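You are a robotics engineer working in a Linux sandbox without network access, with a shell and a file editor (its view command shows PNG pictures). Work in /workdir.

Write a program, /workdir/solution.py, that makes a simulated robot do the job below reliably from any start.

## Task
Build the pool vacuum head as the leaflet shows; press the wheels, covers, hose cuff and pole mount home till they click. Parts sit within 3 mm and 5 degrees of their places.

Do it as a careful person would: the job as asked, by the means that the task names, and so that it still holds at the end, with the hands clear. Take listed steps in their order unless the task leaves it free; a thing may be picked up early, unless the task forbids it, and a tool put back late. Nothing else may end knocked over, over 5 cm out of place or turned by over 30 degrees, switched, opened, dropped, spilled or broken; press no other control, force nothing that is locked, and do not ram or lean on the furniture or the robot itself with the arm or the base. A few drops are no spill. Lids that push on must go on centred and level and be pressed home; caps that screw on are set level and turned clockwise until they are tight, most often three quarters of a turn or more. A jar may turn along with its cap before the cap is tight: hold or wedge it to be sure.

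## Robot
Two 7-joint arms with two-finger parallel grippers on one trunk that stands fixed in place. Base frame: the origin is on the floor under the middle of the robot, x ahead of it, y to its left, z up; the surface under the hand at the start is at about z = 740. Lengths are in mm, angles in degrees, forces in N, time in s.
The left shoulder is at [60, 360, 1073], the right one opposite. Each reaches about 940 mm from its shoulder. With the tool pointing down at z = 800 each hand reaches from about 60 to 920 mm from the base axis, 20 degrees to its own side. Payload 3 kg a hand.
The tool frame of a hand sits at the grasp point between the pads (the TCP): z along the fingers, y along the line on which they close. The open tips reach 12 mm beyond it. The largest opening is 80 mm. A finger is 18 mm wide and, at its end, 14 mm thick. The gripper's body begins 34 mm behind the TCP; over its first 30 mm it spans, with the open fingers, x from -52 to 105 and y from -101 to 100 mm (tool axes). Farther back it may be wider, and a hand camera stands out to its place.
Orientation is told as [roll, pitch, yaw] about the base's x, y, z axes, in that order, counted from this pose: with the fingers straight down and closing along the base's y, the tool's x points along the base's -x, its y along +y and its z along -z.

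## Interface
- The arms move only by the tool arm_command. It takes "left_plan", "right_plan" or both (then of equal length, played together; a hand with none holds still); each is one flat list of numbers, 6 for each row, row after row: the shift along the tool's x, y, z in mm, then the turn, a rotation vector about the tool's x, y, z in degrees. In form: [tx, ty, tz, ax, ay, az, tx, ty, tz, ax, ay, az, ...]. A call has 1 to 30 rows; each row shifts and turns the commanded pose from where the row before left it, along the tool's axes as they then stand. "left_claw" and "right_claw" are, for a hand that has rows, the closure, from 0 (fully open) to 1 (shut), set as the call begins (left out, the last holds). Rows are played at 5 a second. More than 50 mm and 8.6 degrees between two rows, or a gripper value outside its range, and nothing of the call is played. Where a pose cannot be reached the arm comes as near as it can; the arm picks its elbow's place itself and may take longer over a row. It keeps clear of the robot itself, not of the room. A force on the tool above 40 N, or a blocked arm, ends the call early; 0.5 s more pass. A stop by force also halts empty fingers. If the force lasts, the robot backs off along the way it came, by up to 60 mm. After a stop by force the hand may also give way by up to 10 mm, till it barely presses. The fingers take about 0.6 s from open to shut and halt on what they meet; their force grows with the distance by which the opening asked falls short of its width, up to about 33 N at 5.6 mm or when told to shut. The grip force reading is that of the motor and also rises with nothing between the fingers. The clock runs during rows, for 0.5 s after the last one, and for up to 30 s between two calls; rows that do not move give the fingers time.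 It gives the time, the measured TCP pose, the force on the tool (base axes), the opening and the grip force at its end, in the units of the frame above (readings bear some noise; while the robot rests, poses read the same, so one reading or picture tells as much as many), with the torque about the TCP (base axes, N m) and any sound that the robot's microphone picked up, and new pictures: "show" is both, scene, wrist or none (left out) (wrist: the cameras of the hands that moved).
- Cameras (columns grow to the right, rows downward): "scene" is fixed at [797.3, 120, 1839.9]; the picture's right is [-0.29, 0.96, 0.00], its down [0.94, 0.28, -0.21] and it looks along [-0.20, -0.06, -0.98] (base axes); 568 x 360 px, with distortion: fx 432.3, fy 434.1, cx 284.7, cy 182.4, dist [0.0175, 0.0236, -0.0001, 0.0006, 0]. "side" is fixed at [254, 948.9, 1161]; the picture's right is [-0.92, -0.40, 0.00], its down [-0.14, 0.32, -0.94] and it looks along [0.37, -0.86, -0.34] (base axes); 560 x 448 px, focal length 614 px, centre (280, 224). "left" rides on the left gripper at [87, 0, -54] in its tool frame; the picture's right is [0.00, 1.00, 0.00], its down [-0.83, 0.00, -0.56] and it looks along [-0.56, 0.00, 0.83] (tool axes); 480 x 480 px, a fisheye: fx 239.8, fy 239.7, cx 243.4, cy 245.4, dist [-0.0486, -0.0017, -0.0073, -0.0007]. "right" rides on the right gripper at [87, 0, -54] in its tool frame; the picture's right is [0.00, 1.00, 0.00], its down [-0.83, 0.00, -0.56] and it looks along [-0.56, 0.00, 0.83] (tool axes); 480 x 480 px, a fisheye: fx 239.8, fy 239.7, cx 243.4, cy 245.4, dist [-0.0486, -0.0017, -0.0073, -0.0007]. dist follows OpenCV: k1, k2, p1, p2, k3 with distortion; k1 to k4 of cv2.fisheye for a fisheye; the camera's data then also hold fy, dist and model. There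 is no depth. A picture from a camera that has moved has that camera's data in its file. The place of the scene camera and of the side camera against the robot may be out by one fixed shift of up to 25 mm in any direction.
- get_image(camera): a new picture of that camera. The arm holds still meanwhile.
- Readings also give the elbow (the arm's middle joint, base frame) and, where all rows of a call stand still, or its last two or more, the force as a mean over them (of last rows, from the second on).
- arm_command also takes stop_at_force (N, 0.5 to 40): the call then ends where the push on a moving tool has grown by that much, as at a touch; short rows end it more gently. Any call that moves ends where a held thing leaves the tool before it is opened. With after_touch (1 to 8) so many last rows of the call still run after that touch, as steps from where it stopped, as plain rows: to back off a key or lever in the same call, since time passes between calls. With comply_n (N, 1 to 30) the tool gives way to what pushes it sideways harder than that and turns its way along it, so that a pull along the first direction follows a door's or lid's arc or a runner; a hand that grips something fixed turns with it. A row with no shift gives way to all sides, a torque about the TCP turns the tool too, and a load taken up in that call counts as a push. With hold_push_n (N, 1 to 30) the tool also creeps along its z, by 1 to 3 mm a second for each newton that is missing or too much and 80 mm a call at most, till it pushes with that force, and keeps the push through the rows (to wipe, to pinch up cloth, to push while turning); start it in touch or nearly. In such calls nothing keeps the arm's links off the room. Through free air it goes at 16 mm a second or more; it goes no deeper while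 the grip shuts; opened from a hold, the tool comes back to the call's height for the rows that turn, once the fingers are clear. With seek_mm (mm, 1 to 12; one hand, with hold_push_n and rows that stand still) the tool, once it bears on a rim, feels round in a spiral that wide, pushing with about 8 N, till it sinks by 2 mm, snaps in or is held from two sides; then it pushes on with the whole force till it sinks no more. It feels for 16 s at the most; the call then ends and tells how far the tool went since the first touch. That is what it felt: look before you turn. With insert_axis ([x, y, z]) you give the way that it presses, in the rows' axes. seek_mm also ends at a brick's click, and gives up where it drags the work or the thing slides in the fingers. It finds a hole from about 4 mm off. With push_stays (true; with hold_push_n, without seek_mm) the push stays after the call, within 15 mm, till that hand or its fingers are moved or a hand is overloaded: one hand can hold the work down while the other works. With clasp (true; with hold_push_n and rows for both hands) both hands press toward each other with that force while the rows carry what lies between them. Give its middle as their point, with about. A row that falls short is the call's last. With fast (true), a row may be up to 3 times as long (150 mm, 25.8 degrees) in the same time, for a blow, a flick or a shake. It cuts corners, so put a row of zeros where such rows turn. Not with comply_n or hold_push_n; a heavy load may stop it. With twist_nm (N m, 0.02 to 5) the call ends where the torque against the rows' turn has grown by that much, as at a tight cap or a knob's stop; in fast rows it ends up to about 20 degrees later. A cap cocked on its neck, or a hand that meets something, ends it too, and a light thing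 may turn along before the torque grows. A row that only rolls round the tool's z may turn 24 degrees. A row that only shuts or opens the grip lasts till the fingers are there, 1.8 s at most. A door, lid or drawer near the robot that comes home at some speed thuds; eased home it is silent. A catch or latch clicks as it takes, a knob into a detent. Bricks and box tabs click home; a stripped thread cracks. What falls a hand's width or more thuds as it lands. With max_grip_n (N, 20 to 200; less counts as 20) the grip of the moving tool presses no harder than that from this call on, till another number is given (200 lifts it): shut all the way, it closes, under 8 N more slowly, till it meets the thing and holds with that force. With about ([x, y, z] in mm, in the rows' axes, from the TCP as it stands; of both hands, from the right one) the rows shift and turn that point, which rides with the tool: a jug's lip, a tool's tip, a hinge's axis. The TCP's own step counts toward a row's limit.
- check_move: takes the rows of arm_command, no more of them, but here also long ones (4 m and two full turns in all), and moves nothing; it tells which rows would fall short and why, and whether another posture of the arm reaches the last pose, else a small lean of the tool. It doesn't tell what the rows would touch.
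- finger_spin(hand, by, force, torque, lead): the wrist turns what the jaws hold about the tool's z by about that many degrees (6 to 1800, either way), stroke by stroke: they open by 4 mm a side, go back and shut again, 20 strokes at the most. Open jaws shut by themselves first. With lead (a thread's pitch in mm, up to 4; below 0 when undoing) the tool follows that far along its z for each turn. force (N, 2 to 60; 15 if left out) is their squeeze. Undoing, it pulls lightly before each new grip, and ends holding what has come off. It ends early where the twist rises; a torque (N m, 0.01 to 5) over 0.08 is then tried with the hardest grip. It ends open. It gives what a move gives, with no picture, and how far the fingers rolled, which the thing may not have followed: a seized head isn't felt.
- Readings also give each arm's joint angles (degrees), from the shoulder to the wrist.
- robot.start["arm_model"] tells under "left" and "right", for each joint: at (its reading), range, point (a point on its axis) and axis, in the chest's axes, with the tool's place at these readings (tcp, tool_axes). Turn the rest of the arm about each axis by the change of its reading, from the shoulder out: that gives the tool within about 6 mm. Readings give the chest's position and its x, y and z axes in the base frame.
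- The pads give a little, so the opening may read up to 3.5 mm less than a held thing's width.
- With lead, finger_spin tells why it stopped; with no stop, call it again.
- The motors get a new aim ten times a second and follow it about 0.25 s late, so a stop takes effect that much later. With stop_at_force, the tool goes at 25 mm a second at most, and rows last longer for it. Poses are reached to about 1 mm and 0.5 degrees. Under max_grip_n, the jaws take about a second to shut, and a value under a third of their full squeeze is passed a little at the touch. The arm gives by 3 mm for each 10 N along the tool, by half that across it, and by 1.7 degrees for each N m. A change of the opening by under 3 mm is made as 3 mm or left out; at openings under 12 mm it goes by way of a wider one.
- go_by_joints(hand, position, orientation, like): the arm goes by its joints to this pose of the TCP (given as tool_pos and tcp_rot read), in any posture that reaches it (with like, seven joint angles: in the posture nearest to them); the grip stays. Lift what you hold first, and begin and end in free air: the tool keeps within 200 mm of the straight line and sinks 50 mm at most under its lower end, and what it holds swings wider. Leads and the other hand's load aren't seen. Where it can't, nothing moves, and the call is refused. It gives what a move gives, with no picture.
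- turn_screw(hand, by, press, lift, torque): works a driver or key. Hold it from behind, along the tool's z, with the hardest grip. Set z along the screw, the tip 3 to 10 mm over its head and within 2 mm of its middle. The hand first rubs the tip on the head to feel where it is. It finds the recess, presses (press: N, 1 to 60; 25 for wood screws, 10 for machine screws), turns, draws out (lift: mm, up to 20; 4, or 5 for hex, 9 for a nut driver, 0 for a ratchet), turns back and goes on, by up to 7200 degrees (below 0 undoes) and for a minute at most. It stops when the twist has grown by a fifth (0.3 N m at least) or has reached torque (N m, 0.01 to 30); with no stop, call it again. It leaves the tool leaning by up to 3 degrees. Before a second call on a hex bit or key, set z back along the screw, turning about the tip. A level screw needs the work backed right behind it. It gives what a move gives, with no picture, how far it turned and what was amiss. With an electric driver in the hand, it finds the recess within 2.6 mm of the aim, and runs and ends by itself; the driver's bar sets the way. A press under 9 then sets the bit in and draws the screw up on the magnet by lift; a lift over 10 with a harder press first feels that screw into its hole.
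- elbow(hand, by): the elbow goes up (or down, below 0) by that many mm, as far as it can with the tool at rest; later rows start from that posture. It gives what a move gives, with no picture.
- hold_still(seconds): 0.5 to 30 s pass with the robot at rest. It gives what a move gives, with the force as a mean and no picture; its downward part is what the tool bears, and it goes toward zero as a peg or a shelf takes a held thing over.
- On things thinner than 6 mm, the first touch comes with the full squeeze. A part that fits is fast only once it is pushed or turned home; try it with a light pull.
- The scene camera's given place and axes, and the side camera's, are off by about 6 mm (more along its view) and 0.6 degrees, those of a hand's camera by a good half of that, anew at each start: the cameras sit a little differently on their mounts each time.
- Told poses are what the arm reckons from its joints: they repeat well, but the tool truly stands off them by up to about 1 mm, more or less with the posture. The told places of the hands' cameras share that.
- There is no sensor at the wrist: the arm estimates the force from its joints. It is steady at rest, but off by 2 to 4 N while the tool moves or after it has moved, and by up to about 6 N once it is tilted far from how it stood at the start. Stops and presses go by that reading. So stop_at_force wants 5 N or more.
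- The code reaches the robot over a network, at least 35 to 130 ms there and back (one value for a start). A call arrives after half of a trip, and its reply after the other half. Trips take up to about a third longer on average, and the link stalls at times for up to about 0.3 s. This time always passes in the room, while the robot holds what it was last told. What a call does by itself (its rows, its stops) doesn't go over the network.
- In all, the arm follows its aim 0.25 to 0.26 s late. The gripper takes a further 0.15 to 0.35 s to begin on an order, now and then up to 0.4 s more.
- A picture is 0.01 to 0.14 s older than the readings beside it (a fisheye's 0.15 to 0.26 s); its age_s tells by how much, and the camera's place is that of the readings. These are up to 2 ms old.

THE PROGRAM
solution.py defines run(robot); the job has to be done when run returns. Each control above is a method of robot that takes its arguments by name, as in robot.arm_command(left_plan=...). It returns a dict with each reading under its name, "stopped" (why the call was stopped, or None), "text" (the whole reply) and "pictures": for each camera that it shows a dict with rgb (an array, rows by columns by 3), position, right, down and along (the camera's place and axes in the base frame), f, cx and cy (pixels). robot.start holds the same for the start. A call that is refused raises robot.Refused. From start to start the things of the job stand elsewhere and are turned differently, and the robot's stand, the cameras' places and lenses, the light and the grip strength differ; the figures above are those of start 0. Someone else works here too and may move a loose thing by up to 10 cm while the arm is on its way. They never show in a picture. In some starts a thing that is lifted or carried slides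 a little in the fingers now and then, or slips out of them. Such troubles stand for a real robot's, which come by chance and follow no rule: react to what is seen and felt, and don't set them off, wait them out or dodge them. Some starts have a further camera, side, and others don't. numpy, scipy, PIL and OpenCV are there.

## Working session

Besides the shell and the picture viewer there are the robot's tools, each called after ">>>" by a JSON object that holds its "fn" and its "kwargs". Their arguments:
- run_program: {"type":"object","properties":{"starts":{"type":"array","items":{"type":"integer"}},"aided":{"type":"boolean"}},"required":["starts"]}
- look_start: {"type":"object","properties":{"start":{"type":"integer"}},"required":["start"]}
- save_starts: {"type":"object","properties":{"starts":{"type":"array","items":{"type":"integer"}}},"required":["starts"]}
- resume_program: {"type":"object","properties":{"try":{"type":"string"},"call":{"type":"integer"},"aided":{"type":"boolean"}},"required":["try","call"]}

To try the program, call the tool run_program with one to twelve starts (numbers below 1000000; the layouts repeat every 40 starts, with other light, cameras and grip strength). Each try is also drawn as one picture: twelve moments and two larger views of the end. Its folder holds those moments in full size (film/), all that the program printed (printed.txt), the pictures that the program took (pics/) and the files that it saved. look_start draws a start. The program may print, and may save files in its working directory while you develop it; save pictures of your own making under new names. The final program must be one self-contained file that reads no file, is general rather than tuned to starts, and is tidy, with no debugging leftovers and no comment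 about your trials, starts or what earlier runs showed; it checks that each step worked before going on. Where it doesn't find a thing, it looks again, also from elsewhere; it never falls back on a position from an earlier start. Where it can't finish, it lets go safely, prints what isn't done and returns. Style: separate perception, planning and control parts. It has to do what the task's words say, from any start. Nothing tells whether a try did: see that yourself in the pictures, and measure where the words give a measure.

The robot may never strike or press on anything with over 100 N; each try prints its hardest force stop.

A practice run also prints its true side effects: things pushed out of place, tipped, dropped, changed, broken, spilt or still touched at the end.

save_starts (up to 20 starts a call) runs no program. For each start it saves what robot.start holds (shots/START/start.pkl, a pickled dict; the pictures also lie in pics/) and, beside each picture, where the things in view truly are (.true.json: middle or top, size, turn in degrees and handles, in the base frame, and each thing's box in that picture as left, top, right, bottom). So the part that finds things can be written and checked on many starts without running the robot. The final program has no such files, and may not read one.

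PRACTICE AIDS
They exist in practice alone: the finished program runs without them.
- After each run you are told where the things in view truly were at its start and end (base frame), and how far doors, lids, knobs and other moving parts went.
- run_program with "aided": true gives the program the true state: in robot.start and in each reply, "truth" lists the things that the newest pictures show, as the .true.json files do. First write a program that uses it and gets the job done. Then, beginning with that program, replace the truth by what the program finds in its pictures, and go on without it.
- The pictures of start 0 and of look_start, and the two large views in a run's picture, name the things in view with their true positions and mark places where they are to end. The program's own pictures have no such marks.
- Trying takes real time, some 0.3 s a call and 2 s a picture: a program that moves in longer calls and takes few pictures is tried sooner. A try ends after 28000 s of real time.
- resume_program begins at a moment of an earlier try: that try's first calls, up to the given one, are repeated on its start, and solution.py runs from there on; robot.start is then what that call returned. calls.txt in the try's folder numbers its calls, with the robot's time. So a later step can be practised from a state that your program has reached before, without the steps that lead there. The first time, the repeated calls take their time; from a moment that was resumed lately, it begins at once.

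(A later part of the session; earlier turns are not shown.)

>>> {"fn": "run_program", "kwargs": {"starts": [228,229,230,231,232,233,234,235,236,237,238,239], "aided": false}}

```text
start 228: the program ran to its end; ended at 1105 s after 473 calls; force stops 0; side effects: none; picture: runs/037_start228/film.png
truly, at the start (base frame, mm): vacuum head body middle [710.0, 0.0, 755.0], turned -90.0 degrees; ballast weight middle [570.0, -82.0, 748.0], turned -141.0 degrees; ballast weight middle [648.0, -243.0, 748.0], turned 170.0 degrees; ballast weight middle [728.0, -250.0, 748.0], turned -163.0 degrees; ballast weight middle [837.0, -128.0, 748.0], turned -147.0 degrees; wheel middle [467.0, 201.0, 754.0], turned -160.0 degrees; wheel middle [809.0, 198.0, 754.0], turned 52.0 degrees; wheel middle [643.0, 389.0, 754.0], turned 63.0 degrees; wheel middle [587.0, 97.0, 754.0], turned 42.0 degrees; weight cover middle [553.0, -364.0, 750.0], turned -74.0 degrees; weight cover middle [733.0, -474.0, 750.0], turned 62.0 degrees; hose cuff middle [912.0, 313.0, 761.0], turned 38.0 degrees; pole mount middle [456.0, 95.0, 754.0], turned 102.0 degrees; wheel holder middle [690.0, 255.0, 758.0], turned -90.0 degrees
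truly, at the end (base frame, mm): vacuum head body middle [710.0, -10.0, 755.0], turned -89.0 degrees; ballast weight middle [675.0, 57.0, 761.0], turned -89.0 degrees; ballast weight middle [677.0, -78.0, 761.0], turned 91.0 degrees; ballast weight middle [745.0, -78.0, 761.0], turned -89.0 degrees; ballast weight middle [742.0, 59.0, 761.0], turned -89.0 degrees; wheel middle [663.0, 111.0, 763.0], turned 91.0 degrees; wheel middle [666.0, -133.0, 763.0], turned -89.0 degrees; wheel middle [758.0, -131.0, 763.0], turned 91.0 degrees; wheel middle [755.0, 113.0, 763.0], turned 91.0 degrees; weight cover middle [711.0, -78.0, 763.0], turned 91.0 degrees; weight cover middle [709.0, 58.0, 763.0], turned 91.0 degrees; hose cuff middle [684.0, -10.0, 783.0], turned -38.0 degrees; pole mount middle [754.0, -9.0, 803.0], turned 91.0 degrees
Setback: the wheel is no longer where it was.
Setback: the hose cuff is no longer where it was.
Setback: the hose cuff slipped out of the fingers.
Setback: the pole mount would not go in.
The vacuum head is built.

start 229: the program ran to its end; ended at 961 s after 434 calls; force stops 0; side effects: none; picture: runs/037_start229/film.png
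truly, at the start (base frame, mm): vacuum head body middle [499.0, 117.0, 755.0], turned -15.0 degrees; ballast weight middle [544.0, -76.0, 748.0], turned 54.0 degrees; ballast weight middle [725.0, -348.0, 748.0], turned -159.0 degrees; ballast weight middle [718.0, 14.0, 748.0], turned -165.0 degrees; ballast weight middle [831.0, -213.0, 748.0], turned 48.0 degrees; wheel middle [607.0, 508.0, 754.0], turned -134.0 degrees; wheel middle [717.0, 128.0, 754.0], turned 140.0 degrees; wheel middle [375.0, 299.0, 754.0], turned 177.0 degrees; wheel middle [736.0, 376.0, 754.0], turned 166.0 degrees; weight cover middle [459.0, -268.0, 750.0], turned -33.0 degrees; weight cover middle [574.0, -247.0, 750.0], turned 14.0 degrees; hose cuff middle [743.0, 244.0, 761.0], turned -1.0 degrees; pole mount middle [911.0, 425.0, 754.0], turned 73.0 degrees; wheel holder middle [590.0, 355.0, 758.0], turned -90.0 degrees; leaflet middle [911.0, 85.0, 873.0], turned -97.0 degrees
truly, at the end (base frame, mm): vacuum head body middle [505.0, 120.0, 755.0], turned -15.0 degrees; ballast weight middle [448.0, 170.0, 761.0], turned -15.0 degrees; ballast weight middle [562.0, 71.0, 761.0], turned -15.0 degrees; ballast weight middle [579.0, 134.0, 761.0], turned 165.0 degrees; ballast weight middle [430.0, 105.0, 761.0], turned -15.0 degrees; wheel middle [635.0, 133.0, 763.0], turned 165.0 degrees; wheel middle [375.0, 108.0, 763.0], turned 165.0 degrees; wheel middle [400.0, 197.0, 763.0], turned 165.0 degrees; wheel middle [611.0, 44.0, 763.0], turned 165.0 degrees; weight cover middle [440.0, 138.0, 763.0], turned -15.0 degrees; weight cover middle [571.0, 102.0, 763.0], turned -15.0 degrees; hose cuff middle [498.0, 95.0, 783.0], turned -13.0 degrees; pole mount middle [517.0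, 163.0, 803.0], turned 165.0 degrees; wheel holder middle [590.0, 355.0, 758.0], turned -90.0 degrees
Setback: the pole mount is no longer where it was.
The vacuum head is built.

start 230: the program ran to its end; ended at 877 s after 398 calls; force stops 0; side effects: none; picture: runs/037_start230/film.png
truly, at the start (base frame, mm): vacuum head body middle [637.0, -26.0, 755.0], turned -151.0 degrees; ballast weight middle [524.0, -201.0, 748.0], turned -85.0 degrees; ballast weight middle [711.0, -475.0, 748.0], turned -70.0 degrees; ballast weight middle [595.0, -225.0, 748.0], turned 154.0 degrees; ballast weight middle [691.0, -261.0, 748.0], turned 80.0 degrees; wheel middle [749.0, 193.0, 754.0], turned -157.0 degrees; wheel middle [499.0, 199.0, 754.0], turned 74.0 degrees; wheel middle [507.0, 315.0, 754.0], turned -1.0 degrees; wheel middle [759.0, 266.0, 754.0], turned 130.0 degrees; weight cover middle [592.0, -383.0, 750.0], turned 74.0 degrees; weight cover middle [799.0, -365.0, 750.0], turned -37.0 degrees; hose cuff middle [848.0, 328.0, 761.0], turned -73.0 degrees; pole mount middle [680.0, 369.0, 754.0], turned -79.0 degrees; wheel holder middle [640.0, 255.0, 758.0], turned -90.0 degrees
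truly, at the end (base frame, mm): vacuum head body middle [642.0, -28.0, 755.0], turned -152.0 degrees; ballast weight middle [686.0, 34.0, 761.0], turned 28.0 degrees; ballast weight middle [718.0, -25.0, 761.0], turned 28.0 degrees; ballast weight middle [565.0, -30.0, 761.0], turned -152.0 degrees; ballast weight middle [598.0, -89.0, 761.0], turned -152.0 degrees; wheel middle [771.0, -11.0, 763.0], turned -152.0 degrees; wheel middle [728.0, 70.0, 763.0], turned 28.0 degrees; wheel middle [556.0, -126.0, 763.0], turned -152.0 degrees; wheel middle [513.0, -45.0, 763.0], turned -152.0 degrees; weight cover middle [582.0, -60.0, 763.0], turned -152.0 degrees; weight cover middle [702.0, 4.0, 763.0], turned 28.0 degrees; hose cuff middle [630.0, -5.0, 783.0], turned 88.0 degrees; pole mount middle [663.0, -67.0, 803.0], turned -152.0 degrees
The vacuum head is built.

start 231: the program ran to its end; ended at 945 s after 417 calls; force stops 0; side effects: none; picture: runs/037_start231/film.png
truly, at the start (base frame, mm): vacuum head body middle [651.0, 90.0, 755.0], turned 84.0 degrees; ballast weight middle [484.0, -192.0, 748.0], turned -115.0 degrees; ballast weight middle [509.0, 124.0, 748.0], turned -87.0 degrees; ballast weight middle [804.0, -14.0, 748.0], turned -149.0 degrees; ballast weight middle [481.0, -68.0, 748.0], turned -106.0 degrees; wheel middle [819.0, 510.0, 754.0], turned 44.0 degrees; wheel middle [449.0, 374.0, 754.0], turned -72.0 degrees; wheel middle [745.0, 515.0, 754.0], turned 151.0 degrees; wheel middle [438.0, 290.0, 754.0], turned 179.0 degrees; weight cover middle [697.0, -182.0, 750.0], turned 64.0 degrees; weight cover middle [589.0, -309.0, 750.0], turned -137.0 degrees; hose cuff middle [813.0, 127.0, 761.0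], turned 93.0 degrees; pole mount middle [618.0, 527.0, 754.0], turned 65.0 degrees; wheel holder middle [640.0, 405.0, 758.0], turned -90.0 degrees
truly, at the end (base frame, mm): vacuum head body middle [653.0, 89.0, 755.0], turned 84.0 degrees; ballast weight middle [612.0, 25.0, 761.0], turned -96.0 degrees; ballast weight middle [693.0, 152.0, 761.0], turned -96.0 degrees; ballast weight middle [627.0, 159.0, 761.0], turned 84.0 degrees; ballast weight middle [679.0, 18.0, 761.0], turned 84.0 degrees; wheel middle [595.0, -28.0, 763.0], turned 84.0 degrees; wheel middle [619.0, 215.0, 763.0], turned -96.0 degrees; wheel middle [686.0, -37.0, 763.0], turned 84.0 degrees; wheel middle [711.0, 206.0, 763.0], turned -96.0 degrees; weight cover middle [659.0, 156.0, 763.0], turned -96.0 degrees; weight cover middle [646.0, 21.0, 763.0], turned -95.0 degrees; hose cuff middle [678.0, 86.0, 783.0], turned 86.0 degrees; pole mount middle [609.0, 93.0, 803.0], turned -96.0 degrees; wheel holder middle [640.0, 405.0, 758.0], turned -90.0 degrees
Setback: the weight slipped out of the fingers.
The vacuum head is built.

start 232: the program ran to its end; ended at 929 s after 422 calls; force stops 0; side effects: none; picture: runs/037_start232/film.png
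truly, at the start (base frame, mm): vacuum head body middle [539.0, 105.0, 755.0], turned 149.0 degrees; ballast weight middle [615.0, -353.0, 748.0], turned -118.0 degrees; ballast weight middle [572.0, -140.0, 748.0], turned 93.0 degrees; ballast weight middle [550.0, -81.0, 748.0], turned 58.0 degrees; ballast weight middle [705.0, -166.0, 748.0], turned -61.0 degrees; wheel middle [772.0, 487.0, 754.0], turned -126.0 degrees; wheel middle [404.0, 442.0, 754.0], turned 166.0 degrees; wheel middle [445.0, 313.0, 754.0], turned -150.0 degrees; wheel middle [870.0, 287.0, 754.0], turned 139.0 degrees; weight cover middle [656.0, -239.0, 750.0], turned 75.0 degrees; weight cover middle [464.0, -336.0, 750.0], turned 2.0 degrees; hose cuff middle [780.0, 395.0, 761.0], turned -149.0 degrees; pole mount middle [669.0, 521.0, 754.0], turned -158.0 degrees; wheel holder middle [590.0, 355.0, 758.0], turned -90.0 degrees
truly, at the end (base frame, mm): vacuum head body middle [542.0, 107.0, 755.0], turned 149.0 degrees; ballast weight middle [583.0, 44.0, 761.0], turned -31.0 degrees; ballast weight middle [467.0, 114.0, 761.0], turned -31.0 degrees; ballast weight middle [501.0, 170.0, 761.0], turned 149.0 degrees; ballast weight middle [618.0, 102.0, 761.0], turned -31.0 degrees; wheel middle [624.0, 5.0, 763.0], turned 149.0 degrees; wheel middle [414.0, 130.0, 763.0], turned -31.0 degrees; wheel middle [671.0, 84.0, 763.0], turned 149.0 degrees; wheel middle [461.0, 209.0, 763.0], turned -31.0 degrees; weight cover middle [601.0, 72.0, 763.0], turned -31.0 degrees; weight cover middle [484.0, 142.0, 763.0], turned 149.0 degrees; hose cuff middle [556.0, 130.0, 783.0], turned 106.0 degrees; pole mount middle [520.0, 69.0, 803.0], turned 149.0 degrees; wheel holder middle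 [590.0, 355.0, 758.0], turned -90.0 degrees
The vacuum head is built.

start 233: the program ran to its end; ended at 920 s after 415 calls; force stops 0; side effects: none; picture: runs/037_start233/film.png
truly, at the start (base frame, mm): vacuum head body middle [663.0, 162.0, 755.0], turned 103.0 degrees; ballast weight middle [578.0, -78.0, 748.0], turned -117.0 degrees; ballast weight middle [799.0, -262.0, 748.0], turned -117.0 degrees; ballast weight middle [737.0, -196.0, 748.0], turned -143.0 degrees; ballast weight middle [441.0, -161.0, 748.0], turned -27.0 degrees; wheel middle [454.0, 262.0, 754.0], turned 165.0 degrees; wheel middle [590.0, 540.0, 754.0], turned 139.0 degrees; wheel middle [449.0, 159.0, 754.0], turned -96.0 degrees; wheel middle [447.0, 394.0, 754.0], turned 124.0 degrees; weight cover middle [566.0, -160.0, 750.0], turned -87.0 degrees; weight cover middle [543.0, -289.0, 750.0], turned 125.0 degrees; hose cuff middle [839.0, 374.0, 761.0], turned -38.0 degrees; pole mount middle [715.0, 466.0, 754.0], turned -155.0 degrees; wheel holder middle [590.0, 405.0, 758.0], turned -90.0 degrees; leaflet middle [924.0, 23.0, 873.0], turned -89.0 degrees
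truly, at the end (base frame, mm): vacuum head body middle [663.0, 162.0, 755.0], turned 103.0 degrees; ballast weight middle [681.0, 235.0, 761.0], turned -76.0 degrees; ballast weight middle [711.0, 104.0, 761.0], turned -77.0 degrees; ballast weight middle [646.0, 88.0, 761.0], turned 103.0 degrees; ballast weight middle [615.0, 220.0, 761.0], turned -77.0 degrees; wheel middle [679.0, 291.0, 763.0], turned -77.0 degrees; wheel middle [590.0, 270.0, 763.0], turned -77.0 degrees; wheel middle [647.0, 32.0, 763.0], turned -76.0 degrees; wheel middle [736.0, 54.0, 763.0], turned -76.0 degrees; weight cover middle [647.0, 228.0, 763.0], turned -77.0 degrees; weight cover middle [679.0, 96.0, 763.0], turned -76.0 degrees; hose cuff middle [688.0, 168.0, 783.0], turned -79.0 degrees; pole mount middle [620.0, 151.0, 803.0], turned 103.0 degrees; wheel holder middle [590.0, 405.0, 758.0], turned -90.0 degrees
Setback: the wheel is no longer where it was.
Setback: the wheel is no longer where it was.
The vacuum head is built.

start 234: the program ran to its end; ended at 906 s after 411 calls; force stops 0; side effects: none; picture: runs/037_start234/film.png
truly, at the start (base frame, mm): vacuum head body middle [610.0, -50.0, 755.0], turned -90.0 degrees; ballast weight middle [436.0, -396.0, 748.0], turned -144.0 degrees; ballast weight middle [429.0, -40.0, 748.0], turned 52.0 degrees; ballast weight middle [548.0, -264.0, 748.0], turned 22.0 degrees; ballast weight middle [730.0, 67.0, 748.0], turned -170.0 degrees; wheel middle [463.0, 103.0, 754.0], turned 49.0 degrees; wheel middle [747.0, 158.0, 754.0], turned -94.0 degrees; wheel middle [475.0, 229.0, 754.0], turned 171.0 degrees; wheel middle [786.0, 243.0, 754.0], turned -77.0 degrees; weight cover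 middle [663.0, -265.0, 750.0], turned -96.0 degrees; weight cover middle [714.0, -359.0, 750.0], turned 97.0 degrees; hose cuff middle [755.0, -54.0, 761.0], turned -66.0 degrees; pole mount middle [680.0, 364.0, 754.0], turned 138.0 degrees; wheel holder middle [590.0, 205.0, 758.0], turned -90.0 degrees
truly, at the end (base frame, mm): vacuum head body middle [610.0, -50.0, 755.0], turned -90.0 degrees; ballast weight middle [575.0, 18.0, 761.0], turned 90.0 degrees; ballast weight middle [577.0, -118.0, 761.0], turned 90.0 degrees; ballast weight middle [644.0, -118.0, 761.0], turned -90.0 degrees; ballast weight middle [643.0, 17.0, 761.0], turned -90.0 degrees; wheel middle [564.0, 72.0, 763.0], turned -90.0 degrees; wheel middle [564.0, -172.0, 763.0], turned 90.0 degrees; wheel middle [656.0, 72.0, 763.0], turned -90.0 degrees; wheel middle [656.0, -172.0, 763.0], turned 90.0 degrees; weight cover middle [610.0, 18.0, 763.0], turned 90.0 degrees; weight cover middle [610.0, -118.0, 763.0], turned 90.0 degrees; hose cuff middle [584.0, -50.0, 783.0], turned 36.0 degrees; pole mount middle [654.0, -50.0, 803.0], turned 90.0 degrees
The vacuum head is built.

start 235: the program ran to its end; ended at 1031 s after 458 calls; force stops 0; side effects: none; picture: runs/037_start235/film.png
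truly, at the start (base frame, mm): vacuum head body middle [535.0, 60.0, 755.0], turned -61.0 degrees; ballast weight middle [735.0, 109.0, 748.0], turned -6.0 degrees; ballast weight middle [645.0, -220.0, 748.0], turned -115.0 degrees; ballast weight middle [634.0, -273.0, 748.0], turned -79.0 degrees; ballast weight middle [786.0, -93.0, 748.0], turned 118.0 degrees; wheel middle [821.0, 309.0, 754.0], turned 148.0 degrees; wheel middle [766.0, 7.0, 754.0], turned -142.0 degrees; wheel middle [728.0, 400.0, 754.0], turned -31.0 degrees; wheel middle [527.0, 309.0, 754.0], turned -108.0 degrees; weight cover middle [621.0, -423.0, 750.0], turned -66.0 degrees; weight cover middle [782.0, -266.0, 750.0], turned -175.0 degrees; hose cuff middle [773.0, 240.0, 761.0], turned 14.0 degrees; pole mount middle [600.0, 433.0, 754.0], turned -105.0 degrees; wheel holder middle [640.0, 305.0, 758.0], turned -90.0 degrees
truly, at the end (base frame, mm): vacuum head body middle [536.0, 59.0, 755.0], turned -61.0 degrees; ballast weight middle [533.0, 134.0, 761.0], turned 119.0 degrees; ballast weight middle [538.0, -16.0, 761.0], turned 119.0 degrees; ballast weight middle [473.0, 102.0, 761.0], turned -62.0 degrees; ballast weight middle [598.0, 16.0, 761.0], turned -61.0 degrees; wheel middle [635.0, -26.0, 763.0], turned -61.0 degrees; wheel middle [518.0, 188.0, 763.0], turned 118.0 degrees; wheel middle [554.0, -70.0, 763.0], turned -61.0 degrees; wheel middle [437.0, 144.0, 763.0], turned -62.0 degrees; weight cover middle [503.0, 119.0, 763.0], turned -61.0 degrees; weight cover middle [568.0, -1.0, 763.0], turned 119.0 degrees; hose cuff middle [513.0, 47.0, 783.0], turned 149.0 degrees; pole mount middle [574.0, 80.0, 803.0], turned 119.0 degrees
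Setback: the wheel slipped out of the fingers.
Setback: the weight slipped out of the fingers.
The vacuum head is built.

start 236: the program ran to its end; ended at 845 s after 399 calls; force stops 0; side effects: none; picture: runs/037_start236/film.png
truly, at the start (base frame, mm): vacuum head body middle [567.0, -91.0, 755.0], turned 25.0 degrees; ballast weight middle [841.0, -78.0, 748.0], turned 142.0 degrees; ballast weight middle [830.0, -502.0, 748.0], turned -44.0 degrees; ballast weight middle [744.0, -366.0, 748.0], turned -53.0 degrees; ballast weight middle [780.0, -113.0, 748.0], turned -23.0 degrees; wheel middle [727.0, 415.0, 754.0], turned 53.0 degrees; wheel middle [799.0, 11.0, 754.0], turned 104.0 degrees; wheel middle [680.0, 105.0, 754.0], turned -41.0 degrees; wheel middle [602.0, 114.0, 754.0], turned 107.0 degrees; weight cover middle [678.0, -267.0, 750.0], turned 87.0 degrees; weight cover middle [519.0, -357.0, 750.0], turned 45.0 degrees; hose cuff middle [846.0, 283.0, 761.0], turned 153.0 degrees; pole mount middle [836.0, 142.0, 754.0], turned 19.0 degrees; wheel holder middle [690.0, 255.0, 758.0], turned -90.0 degrees
truly, at the end (base frame, mm): vacuum head body middle [571.0, -91.0, 755.0], turned 24.0 degrees; ballast weight middle [495.0, -89.0, 761.0], turned -156.0 degrees; ballast weight middle [619.0, -33.0, 761.0], turned 24.0 degrees; ballast weight middle [522.0, -149.0, 761.0], turned 24.0 degrees; ballast weight middle [647.0, -94.0, 761.0], turned 24.0 degrees; wheel middle [478.0, -183.0, 763.0], turned -156.0 degrees; wheel middle [441.0, -98.0, 763.0], turned -156.0 degrees; wheel middle [701.0, -84.0, 763.0], turned -157.0 degrees; wheel middle [664.0, 0.0, 763.0], turned -156.0 degrees; weight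 cover middle [633.0, -64.0, 763.0], turned -156.0 degrees; weight cover middle [509.0, -119.0, 763.0], turned -156.0 degrees; hose cuff middle [581.0, -115.0, 783.0], turned 40.0 degrees; pole mount middle [553.0, -51.0, 803.0], turned -156.0 degrees
The vacuum head is built.

start 237: the program ran to its end; ended at 904 s after 413 calls; force stops 0; side effects: none; picture: runs/037_start237/film.png
truly, at the start (base frame, mm): vacuum head body middle [610.0, 50.0, 755.0], turned -90.0 degrees; ballast weight middle [465.0, 85.0, 748.0], turned 102.0 degrees; ballast weight middle [337.0, -164.0, 748.0], turned -12.0 degrees; ballast weight middle [682.0, -222.0, 748.0], turned 175.0 degrees; ballast weight middle [666.0, -143.0, 748.0], turned -73.0 degrees; wheel middle [724.0, 456.0, 754.0], turned 15.0 degrees; wheel middle [652.0, 253.0, 754.0], turned -151.0 degrees; wheel middle [727.0, 244.0, 754.0], turned 90.0 degrees; wheel middle [745.0, -24.0, 754.0], turned -32.0 degrees; weight cover middle [437.0, -178.0, 750.0], turned 121.0 degrees; weight cover middle [571.0, -390.0, 750.0], turned -70.0 degrees; hose cuff middle [679.0, 382.0, 761.0], turned -18.0 degrees; pole mount middle [585.0, 411.0, 754.0], turned 12.0 degrees; wheel holder middle [498.0, 352.0, 758.0], turned -124.0 degrees
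truly, at the end (base frame, mm): vacuum head body middle [610.0, 54.0, 755.0], turned -90.0 degrees; ballast weight middle [644.0, 122.0, 761.0], turned 90.0 degrees; ballast weight middle [576.0, 121.0, 761.0], turned 91.0 degrees; ballast weight middle [644.0, -14.0, 761.0], turned 90.0 degrees; ballast weight middle [577.0, -14.0, 761.0], turned -90.0 degrees; wheel middle [657.0, -68.0, 763.0], turned 90.0 degrees; wheel middle [565.0, -68.0, 763.0], turned -89.0 degrees; wheel middle [564.0, 176.0, 763.0], turned -90.0 degrees; wheel middle [656.0, 176.0, 763.0], turned 90.0 degrees; weight cover middle [610.0, 122.0, 763.0], turned -90.0 degrees; weight cover middle [611.0, -14.0, 763.0], turned 90.0 degrees; hose cuff middle [584.0, 54.0, 783.0], turned 134.0 degrees; pole mount middle [654.0, 54.0, 803.0], turned -89.0 degrees; wheel holder middle [498.0, 352.0, 758.0], turned -124.0 degrees
The vacuum head is built.

start 238: the program ran to its end; ended at 849 s after 400 calls; force stops 0; side effects: none; picture: runs/037_start238/film.png
truly, at the start (base frame, mm): vacuum head body middle [482.0, -39.0, 755.0], turned -176.0 degrees; ballast weight middle [611.0, 121.0, 748.0], turned 72.0 degrees; ballast weight middle [712.0, -50.0, 748.0], turned 150.0 degrees; ballast weight middle [642.0, -225.0, 748.0], turned 119.0 degrees; ballast weight middle [626.0, -499.0, 748.0], turned -130.0 degrees; wheel middle [690.0, 362.0, 754.0], turned -13.0 degrees; wheel middle [782.0, 437.0, 754.0], turned 123.0 degrees; wheel middle [743.0, 122.0, 754.0], turned -179.0 degrees; wheel middle [507.0, 363.0, 754.0], turned 82.0 degrees; weight cover middle [503.0, -372.0, 750.0], turned -104.0 degrees; weight cover middle [659.0, -356.0, 750.0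], turned -37.0 degrees; hose cuff middle [460.0, 186.0, 761.0], turned 82.0 degrees; pole mount middle [806.0, 262.0, 754.0], turned 74.0 degrees; wheel holder middle [590.0, 255.0, 758.0], turned -90.0 degrees; leaflet middle [925.0, -67.0, 873.0], turned -95.0 degrees
truly, at the end (base frame, mm): vacuum head body middle [490.0, -37.0, 755.0], turned -176.0 degrees; ballast weight middle [419.0, -9.0, 761.0], turned -176.0 degrees; ballast weight middle [424.0, -75.0, 761.0], turned -177.0 degrees; ballast weight middle [559.0, -66.0, 761.0], turned -176.0 degrees; ballast weight middle [555.0, 1.0, 761.0], turned 4.0 degrees; wheel middle [608.0, 17.0, 763.0], turned -176.0 degrees; wheel middle [365.0, 0.0, 763.0], turned -176.0 degrees; wheel middle [371.0, -92.0, 763.0], turned -176.0 degrees; wheel middle [615.0, -75.0, 763.0], turned -176.0 degrees; weight cover middle [558.0, -33.0, 763.0], turned 4.0 degrees; weight cover middle [422.0, -42.0, 763.0], turned 4.0 degrees; hose cuff middle [488.0, -11.0, 783.0], turned 96.0 degrees; pole mount middle [493.0, -81.0, 803.0], turned -176.0 degrees
Setback: the wheel is no longer where it was.
The vacuum head is built.

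start 239: the program ran to its end; ended at 885 s after 411 calls; force stops 0; side effects: none; picture: runs/037_start239/film.png
truly, at the start (base frame, mm): vacuum head body middle [614.0, 3.0, 755.0], turned -89.0 degrees; ballast weight middle [635.0, -273.0, 748.0], turned 65.0 degrees; ballast weight middle [743.0, -150.0, 748.0], turned -163.0 degrees; ballast weight middle [694.0, -216.0, 748.0], turned 174.0 degrees; ballast weight middle [738.0, -32.0, 748.0], turned 24.0 degrees; wheel middle [487.0, 206.0, 754.0], turned 121.0 degrees; wheel middle [628.0, 254.0, 768.0], turned -59.0 degrees; wheel middle [451.0, 43.0, 754.0], turned -169.0 degrees; wheel middle [365.0, 235.0, 754.0], turned 15.0 degrees; weight cover middle [429.0, -110.0, 750.0], turned -173.0 degrees; weight cover middle [557.0, -437.0, 750.0], turned 49.0 degrees; hose cuff middle [789.0, 282.0, 761.0], turned 117.0 degrees; pole mount middle [572.0, 426.0, 754.0], turned 80.0 degrees; leaflet middle [907.0, -150.0, 873.0], turned -87.0 degrees; wheel holder middle [632.0, 239.0, 758.0], turned -85.0 degrees
truly, at the end (base frame, mm): vacuum head body middle [618.0, 3.0, 755.0], turned -88.0 degrees; ballast weight middle [653.0, -64.0, 761.0], turned 92.0 degrees; ballast weight middle [583.0, 70.0, 761.0], turned 92.0 degrees; ballast weight middle [586.0, -66.0, 761.0], turned -88.0 degrees; ballast weight middle [651.0, 71.0, 761.0], turned -88.0 degrees; wheel middle [668.0, -118.0, 763.0], turned 92.0 degrees; wheel middle [661.0, 126.0, 763.0], turned 91.0 degrees; wheel middle [576.0, -121.0, 763.0], turned 92.0 degrees; wheel middle [569.0, 123.0, 763.0], turned -88.0 degrees; weight cover middle [616.0, 71.0, 763.0], turned -88.0 degrees; weight cover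 middle [620.0, -65.0, 763.0], turned 92.0 degrees; hose cuff middle [592.0, 2.0, 783.0], turned 2.0 degrees; pole mount middle [662.0, 4.0, 803.0], turned -88.0 degrees
The vacuum head is built.
```

>>> {"fn": "run_program", "kwargs": {"starts": [280,241,242,243,244,245,246,247], "aided": false}}

```text
start 280: the program ran to its end; ended at 1282 s after 574 calls; force stops 0; side effects: none; picture: runs/038_start280/film.png
truly, at the start (base frame, mm): vacuum head body middle [721.0, 123.0, 755.0], turned 83.0 degrees; ballast weight middle [470.0, 209.0, 748.0], turned -133.0 degrees; ballast weight middle [791.0, -93.0, 748.0], turned -148.0 degrees; ballast weight middle [540.0, 107.0, 748.0], turned -157.0 degrees; ballast weight middle [566.0, -139.0, 748.0], turned -87.0 degrees; wheel middle [527.0, 448.0, 754.0], turned -145.0 degrees; wheel middle [550.0, 307.0, 754.0], turned -8.0 degrees; wheel middle [547.0, 182.0, 754.0], turned 8.0 degrees; wheel middle [626.0, 506.0, 754.0], turned -163.0 degrees; weight cover middle [692.0, -310.0, 750.0], turned -175.0 degrees; weight cover middle [605.0, -246.0, 750.0], turned 162.0 degrees; hose cuff middle [703.0, 533.0, 761.0], turned 48.0 degrees; pole mount middle [778.0, 365.0, 754.0], turned -121.0 degrees; wheel holder middle [665.0, 365.0, 758.0], turned -92.0 degrees
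truly, at the end (base frame, mm): vacuum head body middle [728.0, 124.0, 755.0], turned 82.0 degrees; ballast weight middle [770.0, 186.0, 761.0], turned -98.0 degrees; ballast weight middle [752.0, 53.0, 761.0], turned -97.0 degrees; ballast weight middle [704.0, 195.0, 761.0], turned 83.0 degrees; ballast weight middle [686.0, 61.0, 761.0], turned 83.0 degrees; wheel middle [758.0, -3.0, 763.0], turned -97.0 degrees; wheel middle [667.0, 9.0, 763.0], turned 82.0 degrees; wheel middle [699.0, 251.0, 763.0], turned 82.0 degrees; wheel middle [790.0, 239.0, 763.0], turned 83.0 degrees; weight cover middle [737.0, 191.0, 763.0], turned 82.0 degrees; weight cover middle [720.0, 57.0, 763.0], turned -98.0 degrees; hose cuff middle [754.0, 121.0, 783.0], turned 37.0 degrees; pole mount middle [685.0, 130.0, 803.0], turned -97.0 degrees
Setback: the wheel can't be brought to its seat as it is.
Setback: the cover slipped out of the fingers.
Setback: the pole mount slipped out of the fingers.
The vacuum head is built.

start 241: the program ran to its end; ended at 991 s after 444 calls; force stops 0; side effects: none; picture: runs/038_start241/film.png
truly, at the start (base frame, mm): vacuum head body middle [611.0, 71.0, 755.0], turned -92.0 degrees; ballast weight middle [516.0, -213.0, 748.0], turned 12.0 degrees; ballast weight middle [693.0, -323.0, 748.0], turned -30.0 degrees; ballast weight middle [646.0, -229.0, 748.0], turned 24.0 degrees; ballast weight middle [755.0, 76.0, 748.0], turned 35.0 degrees; wheel middle [719.0, 312.0, 754.0], turned 175.0 degrees; wheel middle [789.0, 507.0, 754.0], turned -124.0 degrees; wheel middle [699.0, 389.0, 754.0], turned 142.0 degrees; wheel middle [475.0, 164.0, 754.0], turned 169.0 degrees; weight cover middle [442.0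, 50.0, 750.0], turned -155.0 degrees; weight cover middle [474.0, -313.0, 750.0], turned -61.0 degrees; hose cuff middle [828.0, 364.0, 761.0], turned 20.0 degrees; pole mount middle [409.0, 471.0, 754.0], turned 152.0 degrees; wheel holder middle [590.0, 355.0, 758.0], turned -90.0 degrees
truly, at the end (base frame, mm): vacuum head body middle [612.0, 68.0, 755.0], turned -92.0 degrees; ballast weight middle [581.0, 138.0, 761.0], turned -92.0 degrees; ballast weight middle [643.0, -1.0, 761.0], turned -92.0 degrees; ballast weight middle [575.0, 1.0, 761.0], turned -93.0 degrees; ballast weight middle [649.0, 134.0, 761.0], turned -92.0 degrees; wheel middle [561.0, -52.0, 763.0], turned -92.0 degrees; wheel middle [571.0, 192.0, 763.0], turned 87.0 degrees; wheel middle [653.0, -56.0, 763.0], turned -92.0 degrees; wheel middle [663.0, 188.0, 763.0], turned -93.0 degrees; weight cover middle [615.0, 136.0, 763.0], turned 88.0 degrees; weight cover middle [609.0, 0.0, 763.0], turned 88.0 degrees; hose cuff middle [586.0, 69.0, 783.0], turned 85.0 degrees; pole mount middle [656.0, 66.0, 803.0], turned -93.0 degrees; wheel holder middle [590.0, 355.0, 758.0], turned -90.0 degrees
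Setback: the pole mount can't be made out in the fingers.
The vacuum head is built.

start 242: the program ran to its end; ended at 862 s after 397 calls; force stops 0; side effects: none; picture: runs/038_start242/film.png
truly, at the start (base frame, mm): vacuum head body middle [603.0, 119.0, 755.0], turned -90.0 degrees; ballast weight middle [640.0, -148.0, 748.0], turned 147.0 degrees; ballast weight middle [461.0, -204.0, 748.0], turned -123.0 degrees; ballast weight middle [729.0, 19.0, 748.0], turned 152.0 degrees; ballast weight middle [639.0, -68.0, 748.0], turned -75.0 degrees; wheel middle [762.0, 325.0, 754.0], turned -18.0 degrees; wheel middle [373.0, 398.0, 754.0], turned -107.0 degrees; wheel middle [428.0, 194.0, 754.0], turned -56.0 degrees; wheel middle [419.0, 33.0, 754.0], turned -116.0 degrees; weight cover middle [611.0, -250.0, 750.0], turned -93.0 degrees; weight cover middle [488.0, -401.0, 750.0], turned 88.0 degrees; hose cuff middle [652.0, 541.0, 761.0], turned -53.0 degrees; pole mount middle [747.0, 203.0, 754.0], turned -173.0 degrees; wheel holder middle [590.0, 355.0, 758.0], turned -90.0 degrees
truly, at the end (base frame, mm): vacuum head body middle [604.0, 122.0, 755.0], turned -90.0 degrees; ballast weight middle [637.0, 54.0, 761.0], turned 89.0 degrees; ballast weight middle [570.0, 55.0, 761.0], turned -90.0 degrees; ballast weight middle [639.0, 190.0, 761.0], turned 90.0 degrees; ballast weight middle [572.0, 191.0, 761.0], turned -90.0 degrees; wheel middle [650.0, 0.0, 763.0], turned -90.0 degrees; wheel middle [559.0, 245.0, 763.0], turned 90.0 degrees; wheel middle [558.0, 1.0, 763.0], turned -90.0 degrees; wheel middle [651.0, 244.0, 763.0], turned -91.0 degrees; weight cover middle [604.0, 54.0, 763.0], turned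 -90.0 degrees; weight cover middle [605.0, 190.0, 763.0], turned 90.0 degrees; hose cuff middle [578.0, 123.0, 783.0], turned 151.0 degrees; pole mount middle [648.0, 122.0, 803.0], turned -90.0 degrees; wheel holder middle [590.0, 355.0, 758.0], turned -90.0 degrees
The vacuum head is built.

start 243: the program ran to its end; ended at 921 s after 419 calls; force stops 0; side effects: none; picture: runs/038_start243/film.png
truly, at the start (base frame, mm): vacuum head body middle [610.0, 0.0, 755.0], turned -90.0 degrees; ballast weight middle [687.0, -363.0, 748.0], turned -59.0 degrees; ballast weight middle [674.0, -182.0, 748.0], turned -86.0 degrees; ballast weight middle [619.0, -247.0, 748.0], turned -42.0 degrees; ballast weight middle [482.0, -136.0, 748.0], turned -144.0 degrees; wheel middle [781.0, 217.0, 754.0], turned -17.0 degrees; wheel middle [771.0, 23.0, 754.0], turned -78.0 degrees; wheel middle [374.0, 237.0, 754.0], turned -26.0 degrees; wheel middle [710.0, 243.0, 754.0], turned 112.0 degrees; weight cover middle [769.0, -122.0, 750.0], turned 1.0 degrees; weight cover middle [568.0, -419.0, 750.0], turned 12.0 degrees; hose cuff middle [663.0, 370.0, 761.0], turned 3.0 degrees; pole mount middle [426.0, 105.0, 754.0], turned -5.0 degrees; wheel holder middle [590.0, 255.0, 758.0], turned -90.0 degrees; leaflet middle [936.0, -22.0, 873.0], turned -87.0 degrees
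truly, at the end (base frame, mm): vacuum head body middle [616.0, 3.0, 755.0], turned -91.0 degrees; ballast weight middle [650.0, 71.0, 761.0], turned -91.0 degrees; ballast weight middle [583.0, 71.0, 761.0], turned 89.0 degrees; ballast weight middle [648.0, -65.0, 761.0], turned -91.0 degrees; ballast weight middle [581.0, -63.0, 761.0], turned -91.0 degrees; wheel middle [568.0, -118.0, 763.0], turned 89.0 degrees; wheel middle [664.0, 124.0, 763.0], turned 89.0 degrees; wheel middle [573.0, 126.0, 763.0], turned 89.0 degrees; wheel middle [660.0, -120.0, 763.0], turned -91.0 degrees; weight cover middle [617.0, 71.0, 763.0], turned -91.0 degrees; weight cover middle [615.0, -65.0, 763.0], turned -91.0 degrees; hose cuff middle [590.0, 4.0, 783.0], turned 152.0 degrees; pole mount middle [660.0, 2.0, 803.0], turned -91.0 degrees
The vacuum head is built.

start 244: the program ran to its end; ended at 951 s after 445 calls; force stops 0; side effects: none; picture: runs/038_start244/film.png
truly, at the start (base frame, mm): vacuum head body middle [660.0, 100.0, 755.0], turned -90.0 degrees; ballast weight middle [792.0, -129.0, 748.0], turned 6.0 degrees; ballast weight middle [623.0, -141.0, 748.0], turned 60.0 degrees; ballast weight middle [746.0, -263.0, 748.0], turned 120.0 degrees; ballast weight middle [831.0, -227.0, 748.0], turned -93.0 degrees; wheel middle [530.0, 62.0, 754.0], turned 59.0 degrees; wheel middle [508.0, 348.0, 754.0], turned -124.0 degrees; wheel middle [521.0, 213.0, 754.0], turned 66.0 degrees; wheel middle [804.0, 128.0, 754.0], turned 66.0 degrees; weight cover middle [528.0, -376.0, 750.0], turned 38.0 degrees; weight cover middle [496.0, -97.0, 750.0], turned -144.0 degrees; hose cuff middle [916.0, 391.0, 761.0], turned -84.0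 degrees; pole mount middle [823.0, 289.0, 754.0], turned 169.0 degrees; wheel holder middle [640.0, 355.0, 758.0], turned -90.0 degrees
truly, at the end (base frame, mm): vacuum head body middle [659.0, 94.0, 755.0], turned -89.0 degrees; ballast weight middle [623.0, 162.0, 761.0], turned 91.0 degrees; ballast weight middle [626.0, 26.0, 761.0], turned 91.0 degrees; ballast weight middle [693.0, 27.0, 761.0], turned -89.0 degrees; ballast weight middle [692.0, 163.0, 761.0], turned -89.0 degrees; wheel middle [703.0, 216.0, 763.0], turned -89.0 degrees; wheel middle [707.0, -28.0, 763.0], turned 91.0 degrees; wheel middle [615.0, -29.0, 763.0], turned -89.0 degrees; wheel middle [611.0, 215.0, 763.0], turned 91.0 degrees; weight cover middle [660.0, 26.0, 763.0], turned 91.0 degrees; weight cover middle [657.0, 162.0, 763.0], turned -89.0 degrees; hose cuff middle [633.0, 93.0, 783.0], turned 45.0 degrees; pole mount middle [703.0, 94.0, 803.0], turned -89.0 degrees
Setback: the weight would not go in.
Setback: the weight would not go in.
Setback: the weight would not go in.
The vacuum head is built.

start 245: the program ran to its end; ended at 942 s after 450 calls; force stops 0; side effects: none; picture: runs/038_start245/film.png
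truly, at the start (base frame, mm): vacuum head body middle [604.0, 12.0, 755.0], turned -90.0 degrees; ballast weight middle [648.0, -203.0, 748.0], turned -112.0 degrees; ballast weight middle [466.0, 50.0, 748.0], turned -149.0 degrees; ballast weight middle [770.0, -179.0, 748.0], turned -85.0 degrees; ballast weight middle [675.0, -516.0, 748.0], turned 149.0 degrees; wheel middle [410.0, 193.0, 754.0], turned 62.0 degrees; wheel middle [734.0, 245.0, 754.0], turned 171.0 degrees; wheel middle [749.0, 88.0, 754.0], turned -97.0 degrees; wheel middle [448.0, 268.0, 754.0], turned 33.0 degrees; weight cover middle [409.0, -260.0, 750.0], turned 110.0 degrees; weight cover middle [774.0, -304.0, 750.0], turned -3.0 degrees; hose cuff middle [748.0, -73.0, 761.0], turned -126.0 degrees; pole mount middle [852.0, 342.0, 754.0], turned -54.0 degrees; wheel holder middle [590.0, 255.0, 758.0], turned -90.0 degrees
truly, at the end (base frame, mm): vacuum head body middle [610.0, 4.0, 755.0], turned -91.0 degrees; ballast weight middle [575.0, -63.0, 761.0], turned -91.0 degrees; ballast weight middle [577.0, 73.0, 761.0], turned 89.0 degrees; ballast weight middle [644.0, 72.0, 761.0], turned -91.0 degrees; ballast weight middle [642.0, -64.0, 761.0], turned -91.0 degrees; wheel middle [658.0, 125.0, 763.0], turned 89.0 degrees; wheel middle [654.0, -119.0, 763.0], turned -91.0 degrees; wheel middle [562.0, -118.0, 763.0], turned -91.0 degrees; wheel middle [566.0, 126.0, 763.0], turned 89.0 degrees; weight cover middle [611.0, 72.0, 763.0], turned -91.0 degrees; weight cover middle [609.0, -64.0, 763.0], turned -91.0 degrees; hose cuff middle [584.0, 4.0, 783.0], turned -61.0 degrees; pole mount middle [654.0, 3.0, 803.0], turned 89.0 degrees
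The vacuum head is built.

start 246: the program ran to its end; ended at 1107 s after 491 calls; force stops 0; side effects: none; picture: runs/038_start246/film.png
truly, at the start (base frame, mm): vacuum head body middle [724.0, 101.0, 755.0], turned -99.0 degrees; ballast weight middle [564.0, -5.0, 748.0], turned -15.0 degrees; ballast weight middle [824.0, -137.0, 748.0], turned -104.0 degrees; ballast weight middle [482.0, 40.0, 748.0], turned 82.0 degrees; ballast weight middle [574.0, -83.0, 748.0], turned -102.0 degrees; wheel middle [525.0, 169.0, 754.0], turned 162.0 degrees; wheel middle [496.0, 441.0, 754.0], turned 149.0 degrees; wheel middle [440.0, 240.0, 754.0], turned 165.0 degrees; wheel middle [913.0, 339.0, 754.0], turned -128.0 degrees; weight cover middle [683.0, -223.0, 750.0], turned -66.0 degrees; weight cover middle [770.0, -393.0, 750.0], turned -143.0 degrees; hose cuff middle [922.0, 434.0, 761.0], turned -171.0 degrees; pole mount middle [739.0, 421.0, 754.0], turned -18.0 degrees; wheel holder middle [640.0, 355.0, 758.0], turned -90.0 degrees
truly, at the end (base frame, mm): vacuum head body middle [727.0, 99.0, 755.0], turned -99.0 degrees; ballast weight middle [704.0, 171.0, 761.0], turned -99.0 degrees; ballast weight middle [749.0, 27.0, 761.0], turned -98.0 degrees; ballast weight middle [771.0, 160.0, 761.0], turned -99.0 degrees; ballast weight middle [683.0, 38.0, 761.0], turned -99.0 degrees; wheel middle [663.0, -15.0, 763.0], turned -99.0 degrees; wheel middle [754.0, -29.0, 763.0], turned 81.0 degrees; wheel middle [700.0, 226.0, 763.0], turned -99.0 degrees; wheel middle [791.0, 212.0, 763.0], turned -99.0 degrees; weight cover middle [737.0, 166.0, 763.0], turned 81.0 degrees; weight cover middle [717.0, 32.0, 763.0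], turned 81.0 degrees; hose cuff middle [701.0, 103.0, 783.0], turned -158.0 degrees; pole mount middle [771.0, 92.0, 803.0], turned -99.0 degrees
Setback: the wheel is no longer where it was.
Setback: the weight is no longer where it was.
Setback: the hose cuff is no longer where it was.
The vacuum head is built.

start 247: the program ran to its end; ended at 902 s after 422 calls; force stops 0; side effects: none; picture: runs/038_start247/film.png
truly, at the start (base frame, mm): vacuum head body middle [597.0, 14.0, 755.0], turned -87.0 degrees; ballast weight middle [381.0, -222.0, 748.0], turned -47.0 degrees; ballast weight middle [463.0, -14.0, 748.0], turned -155.0 degrees; ballast weight middle [753.0, 4.0, 748.0], turned 67.0 degrees; ballast weight middle [768.0, -138.0, 748.0], turned 66.0 degrees; wheel middle [747.0, 82.0, 754.0], turned -45.0 degrees; wheel middle [460.0, 369.0, 754.0], turned -163.0 degrees; wheel middle [742.0, 172.0, 754.0], turned -108.0 degrees; wheel middle [581.0, 443.0, 754.0], turned 117.0 degrees; weight cover middle [564.0, -240.0, 750.0], turned 66.0 degrees; weight cover middle [528.0, -338.0, 750.0], turned 73.0 degrees; hose cuff middle [444.0, 184.0, 761.0], turned 166.0 degrees; pole mount middle [823.0, 318.0, 754.0], turned -34.0 degrees; wheel holder middle [590.0, 305.0, 758.0], turned -90.0 degrees
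truly, at the end (base frame, mm): vacuum head body middle [599.0, 17.0, 755.0], turned -86.0 degrees; ballast weight middle [570.0, -54.0, 761.0], turned -86.0 degrees; ballast weight middle [627.0, 87.0, 761.0], turned 94.0 degrees; ballast weight middle [560.0, 82.0, 761.0], turned 94.0 degrees; ballast weight middle [637.0, -48.0, 761.0], turned -86.0 degrees; wheel middle [637.0, 142.0, 763.0], turned -87.0 degrees; wheel middle [545.0, 136.0, 763.0], turned -87.0 degrees; wheel middle [561.0, -108.0, 763.0], turned -86.0 degrees; wheel middle [653.0, -101.0, 763.0], turned 93.0 degrees; weight cover middle [594.0, 85.0, 763.0], turned 94.0 degrees; weight cover middle [604.0, -51.0, 763.0], turned -86.0 degrees; hose cuff middle [573.0, 15.0, 783.0], turned 63.0 degrees; pole mount middle [643.0, 20.0, 803.0], turned -86.0 degrees; wheel holder middle [590.0, 305.0, 758.0], turned -90.0 degrees
The vacuum head is built.
```

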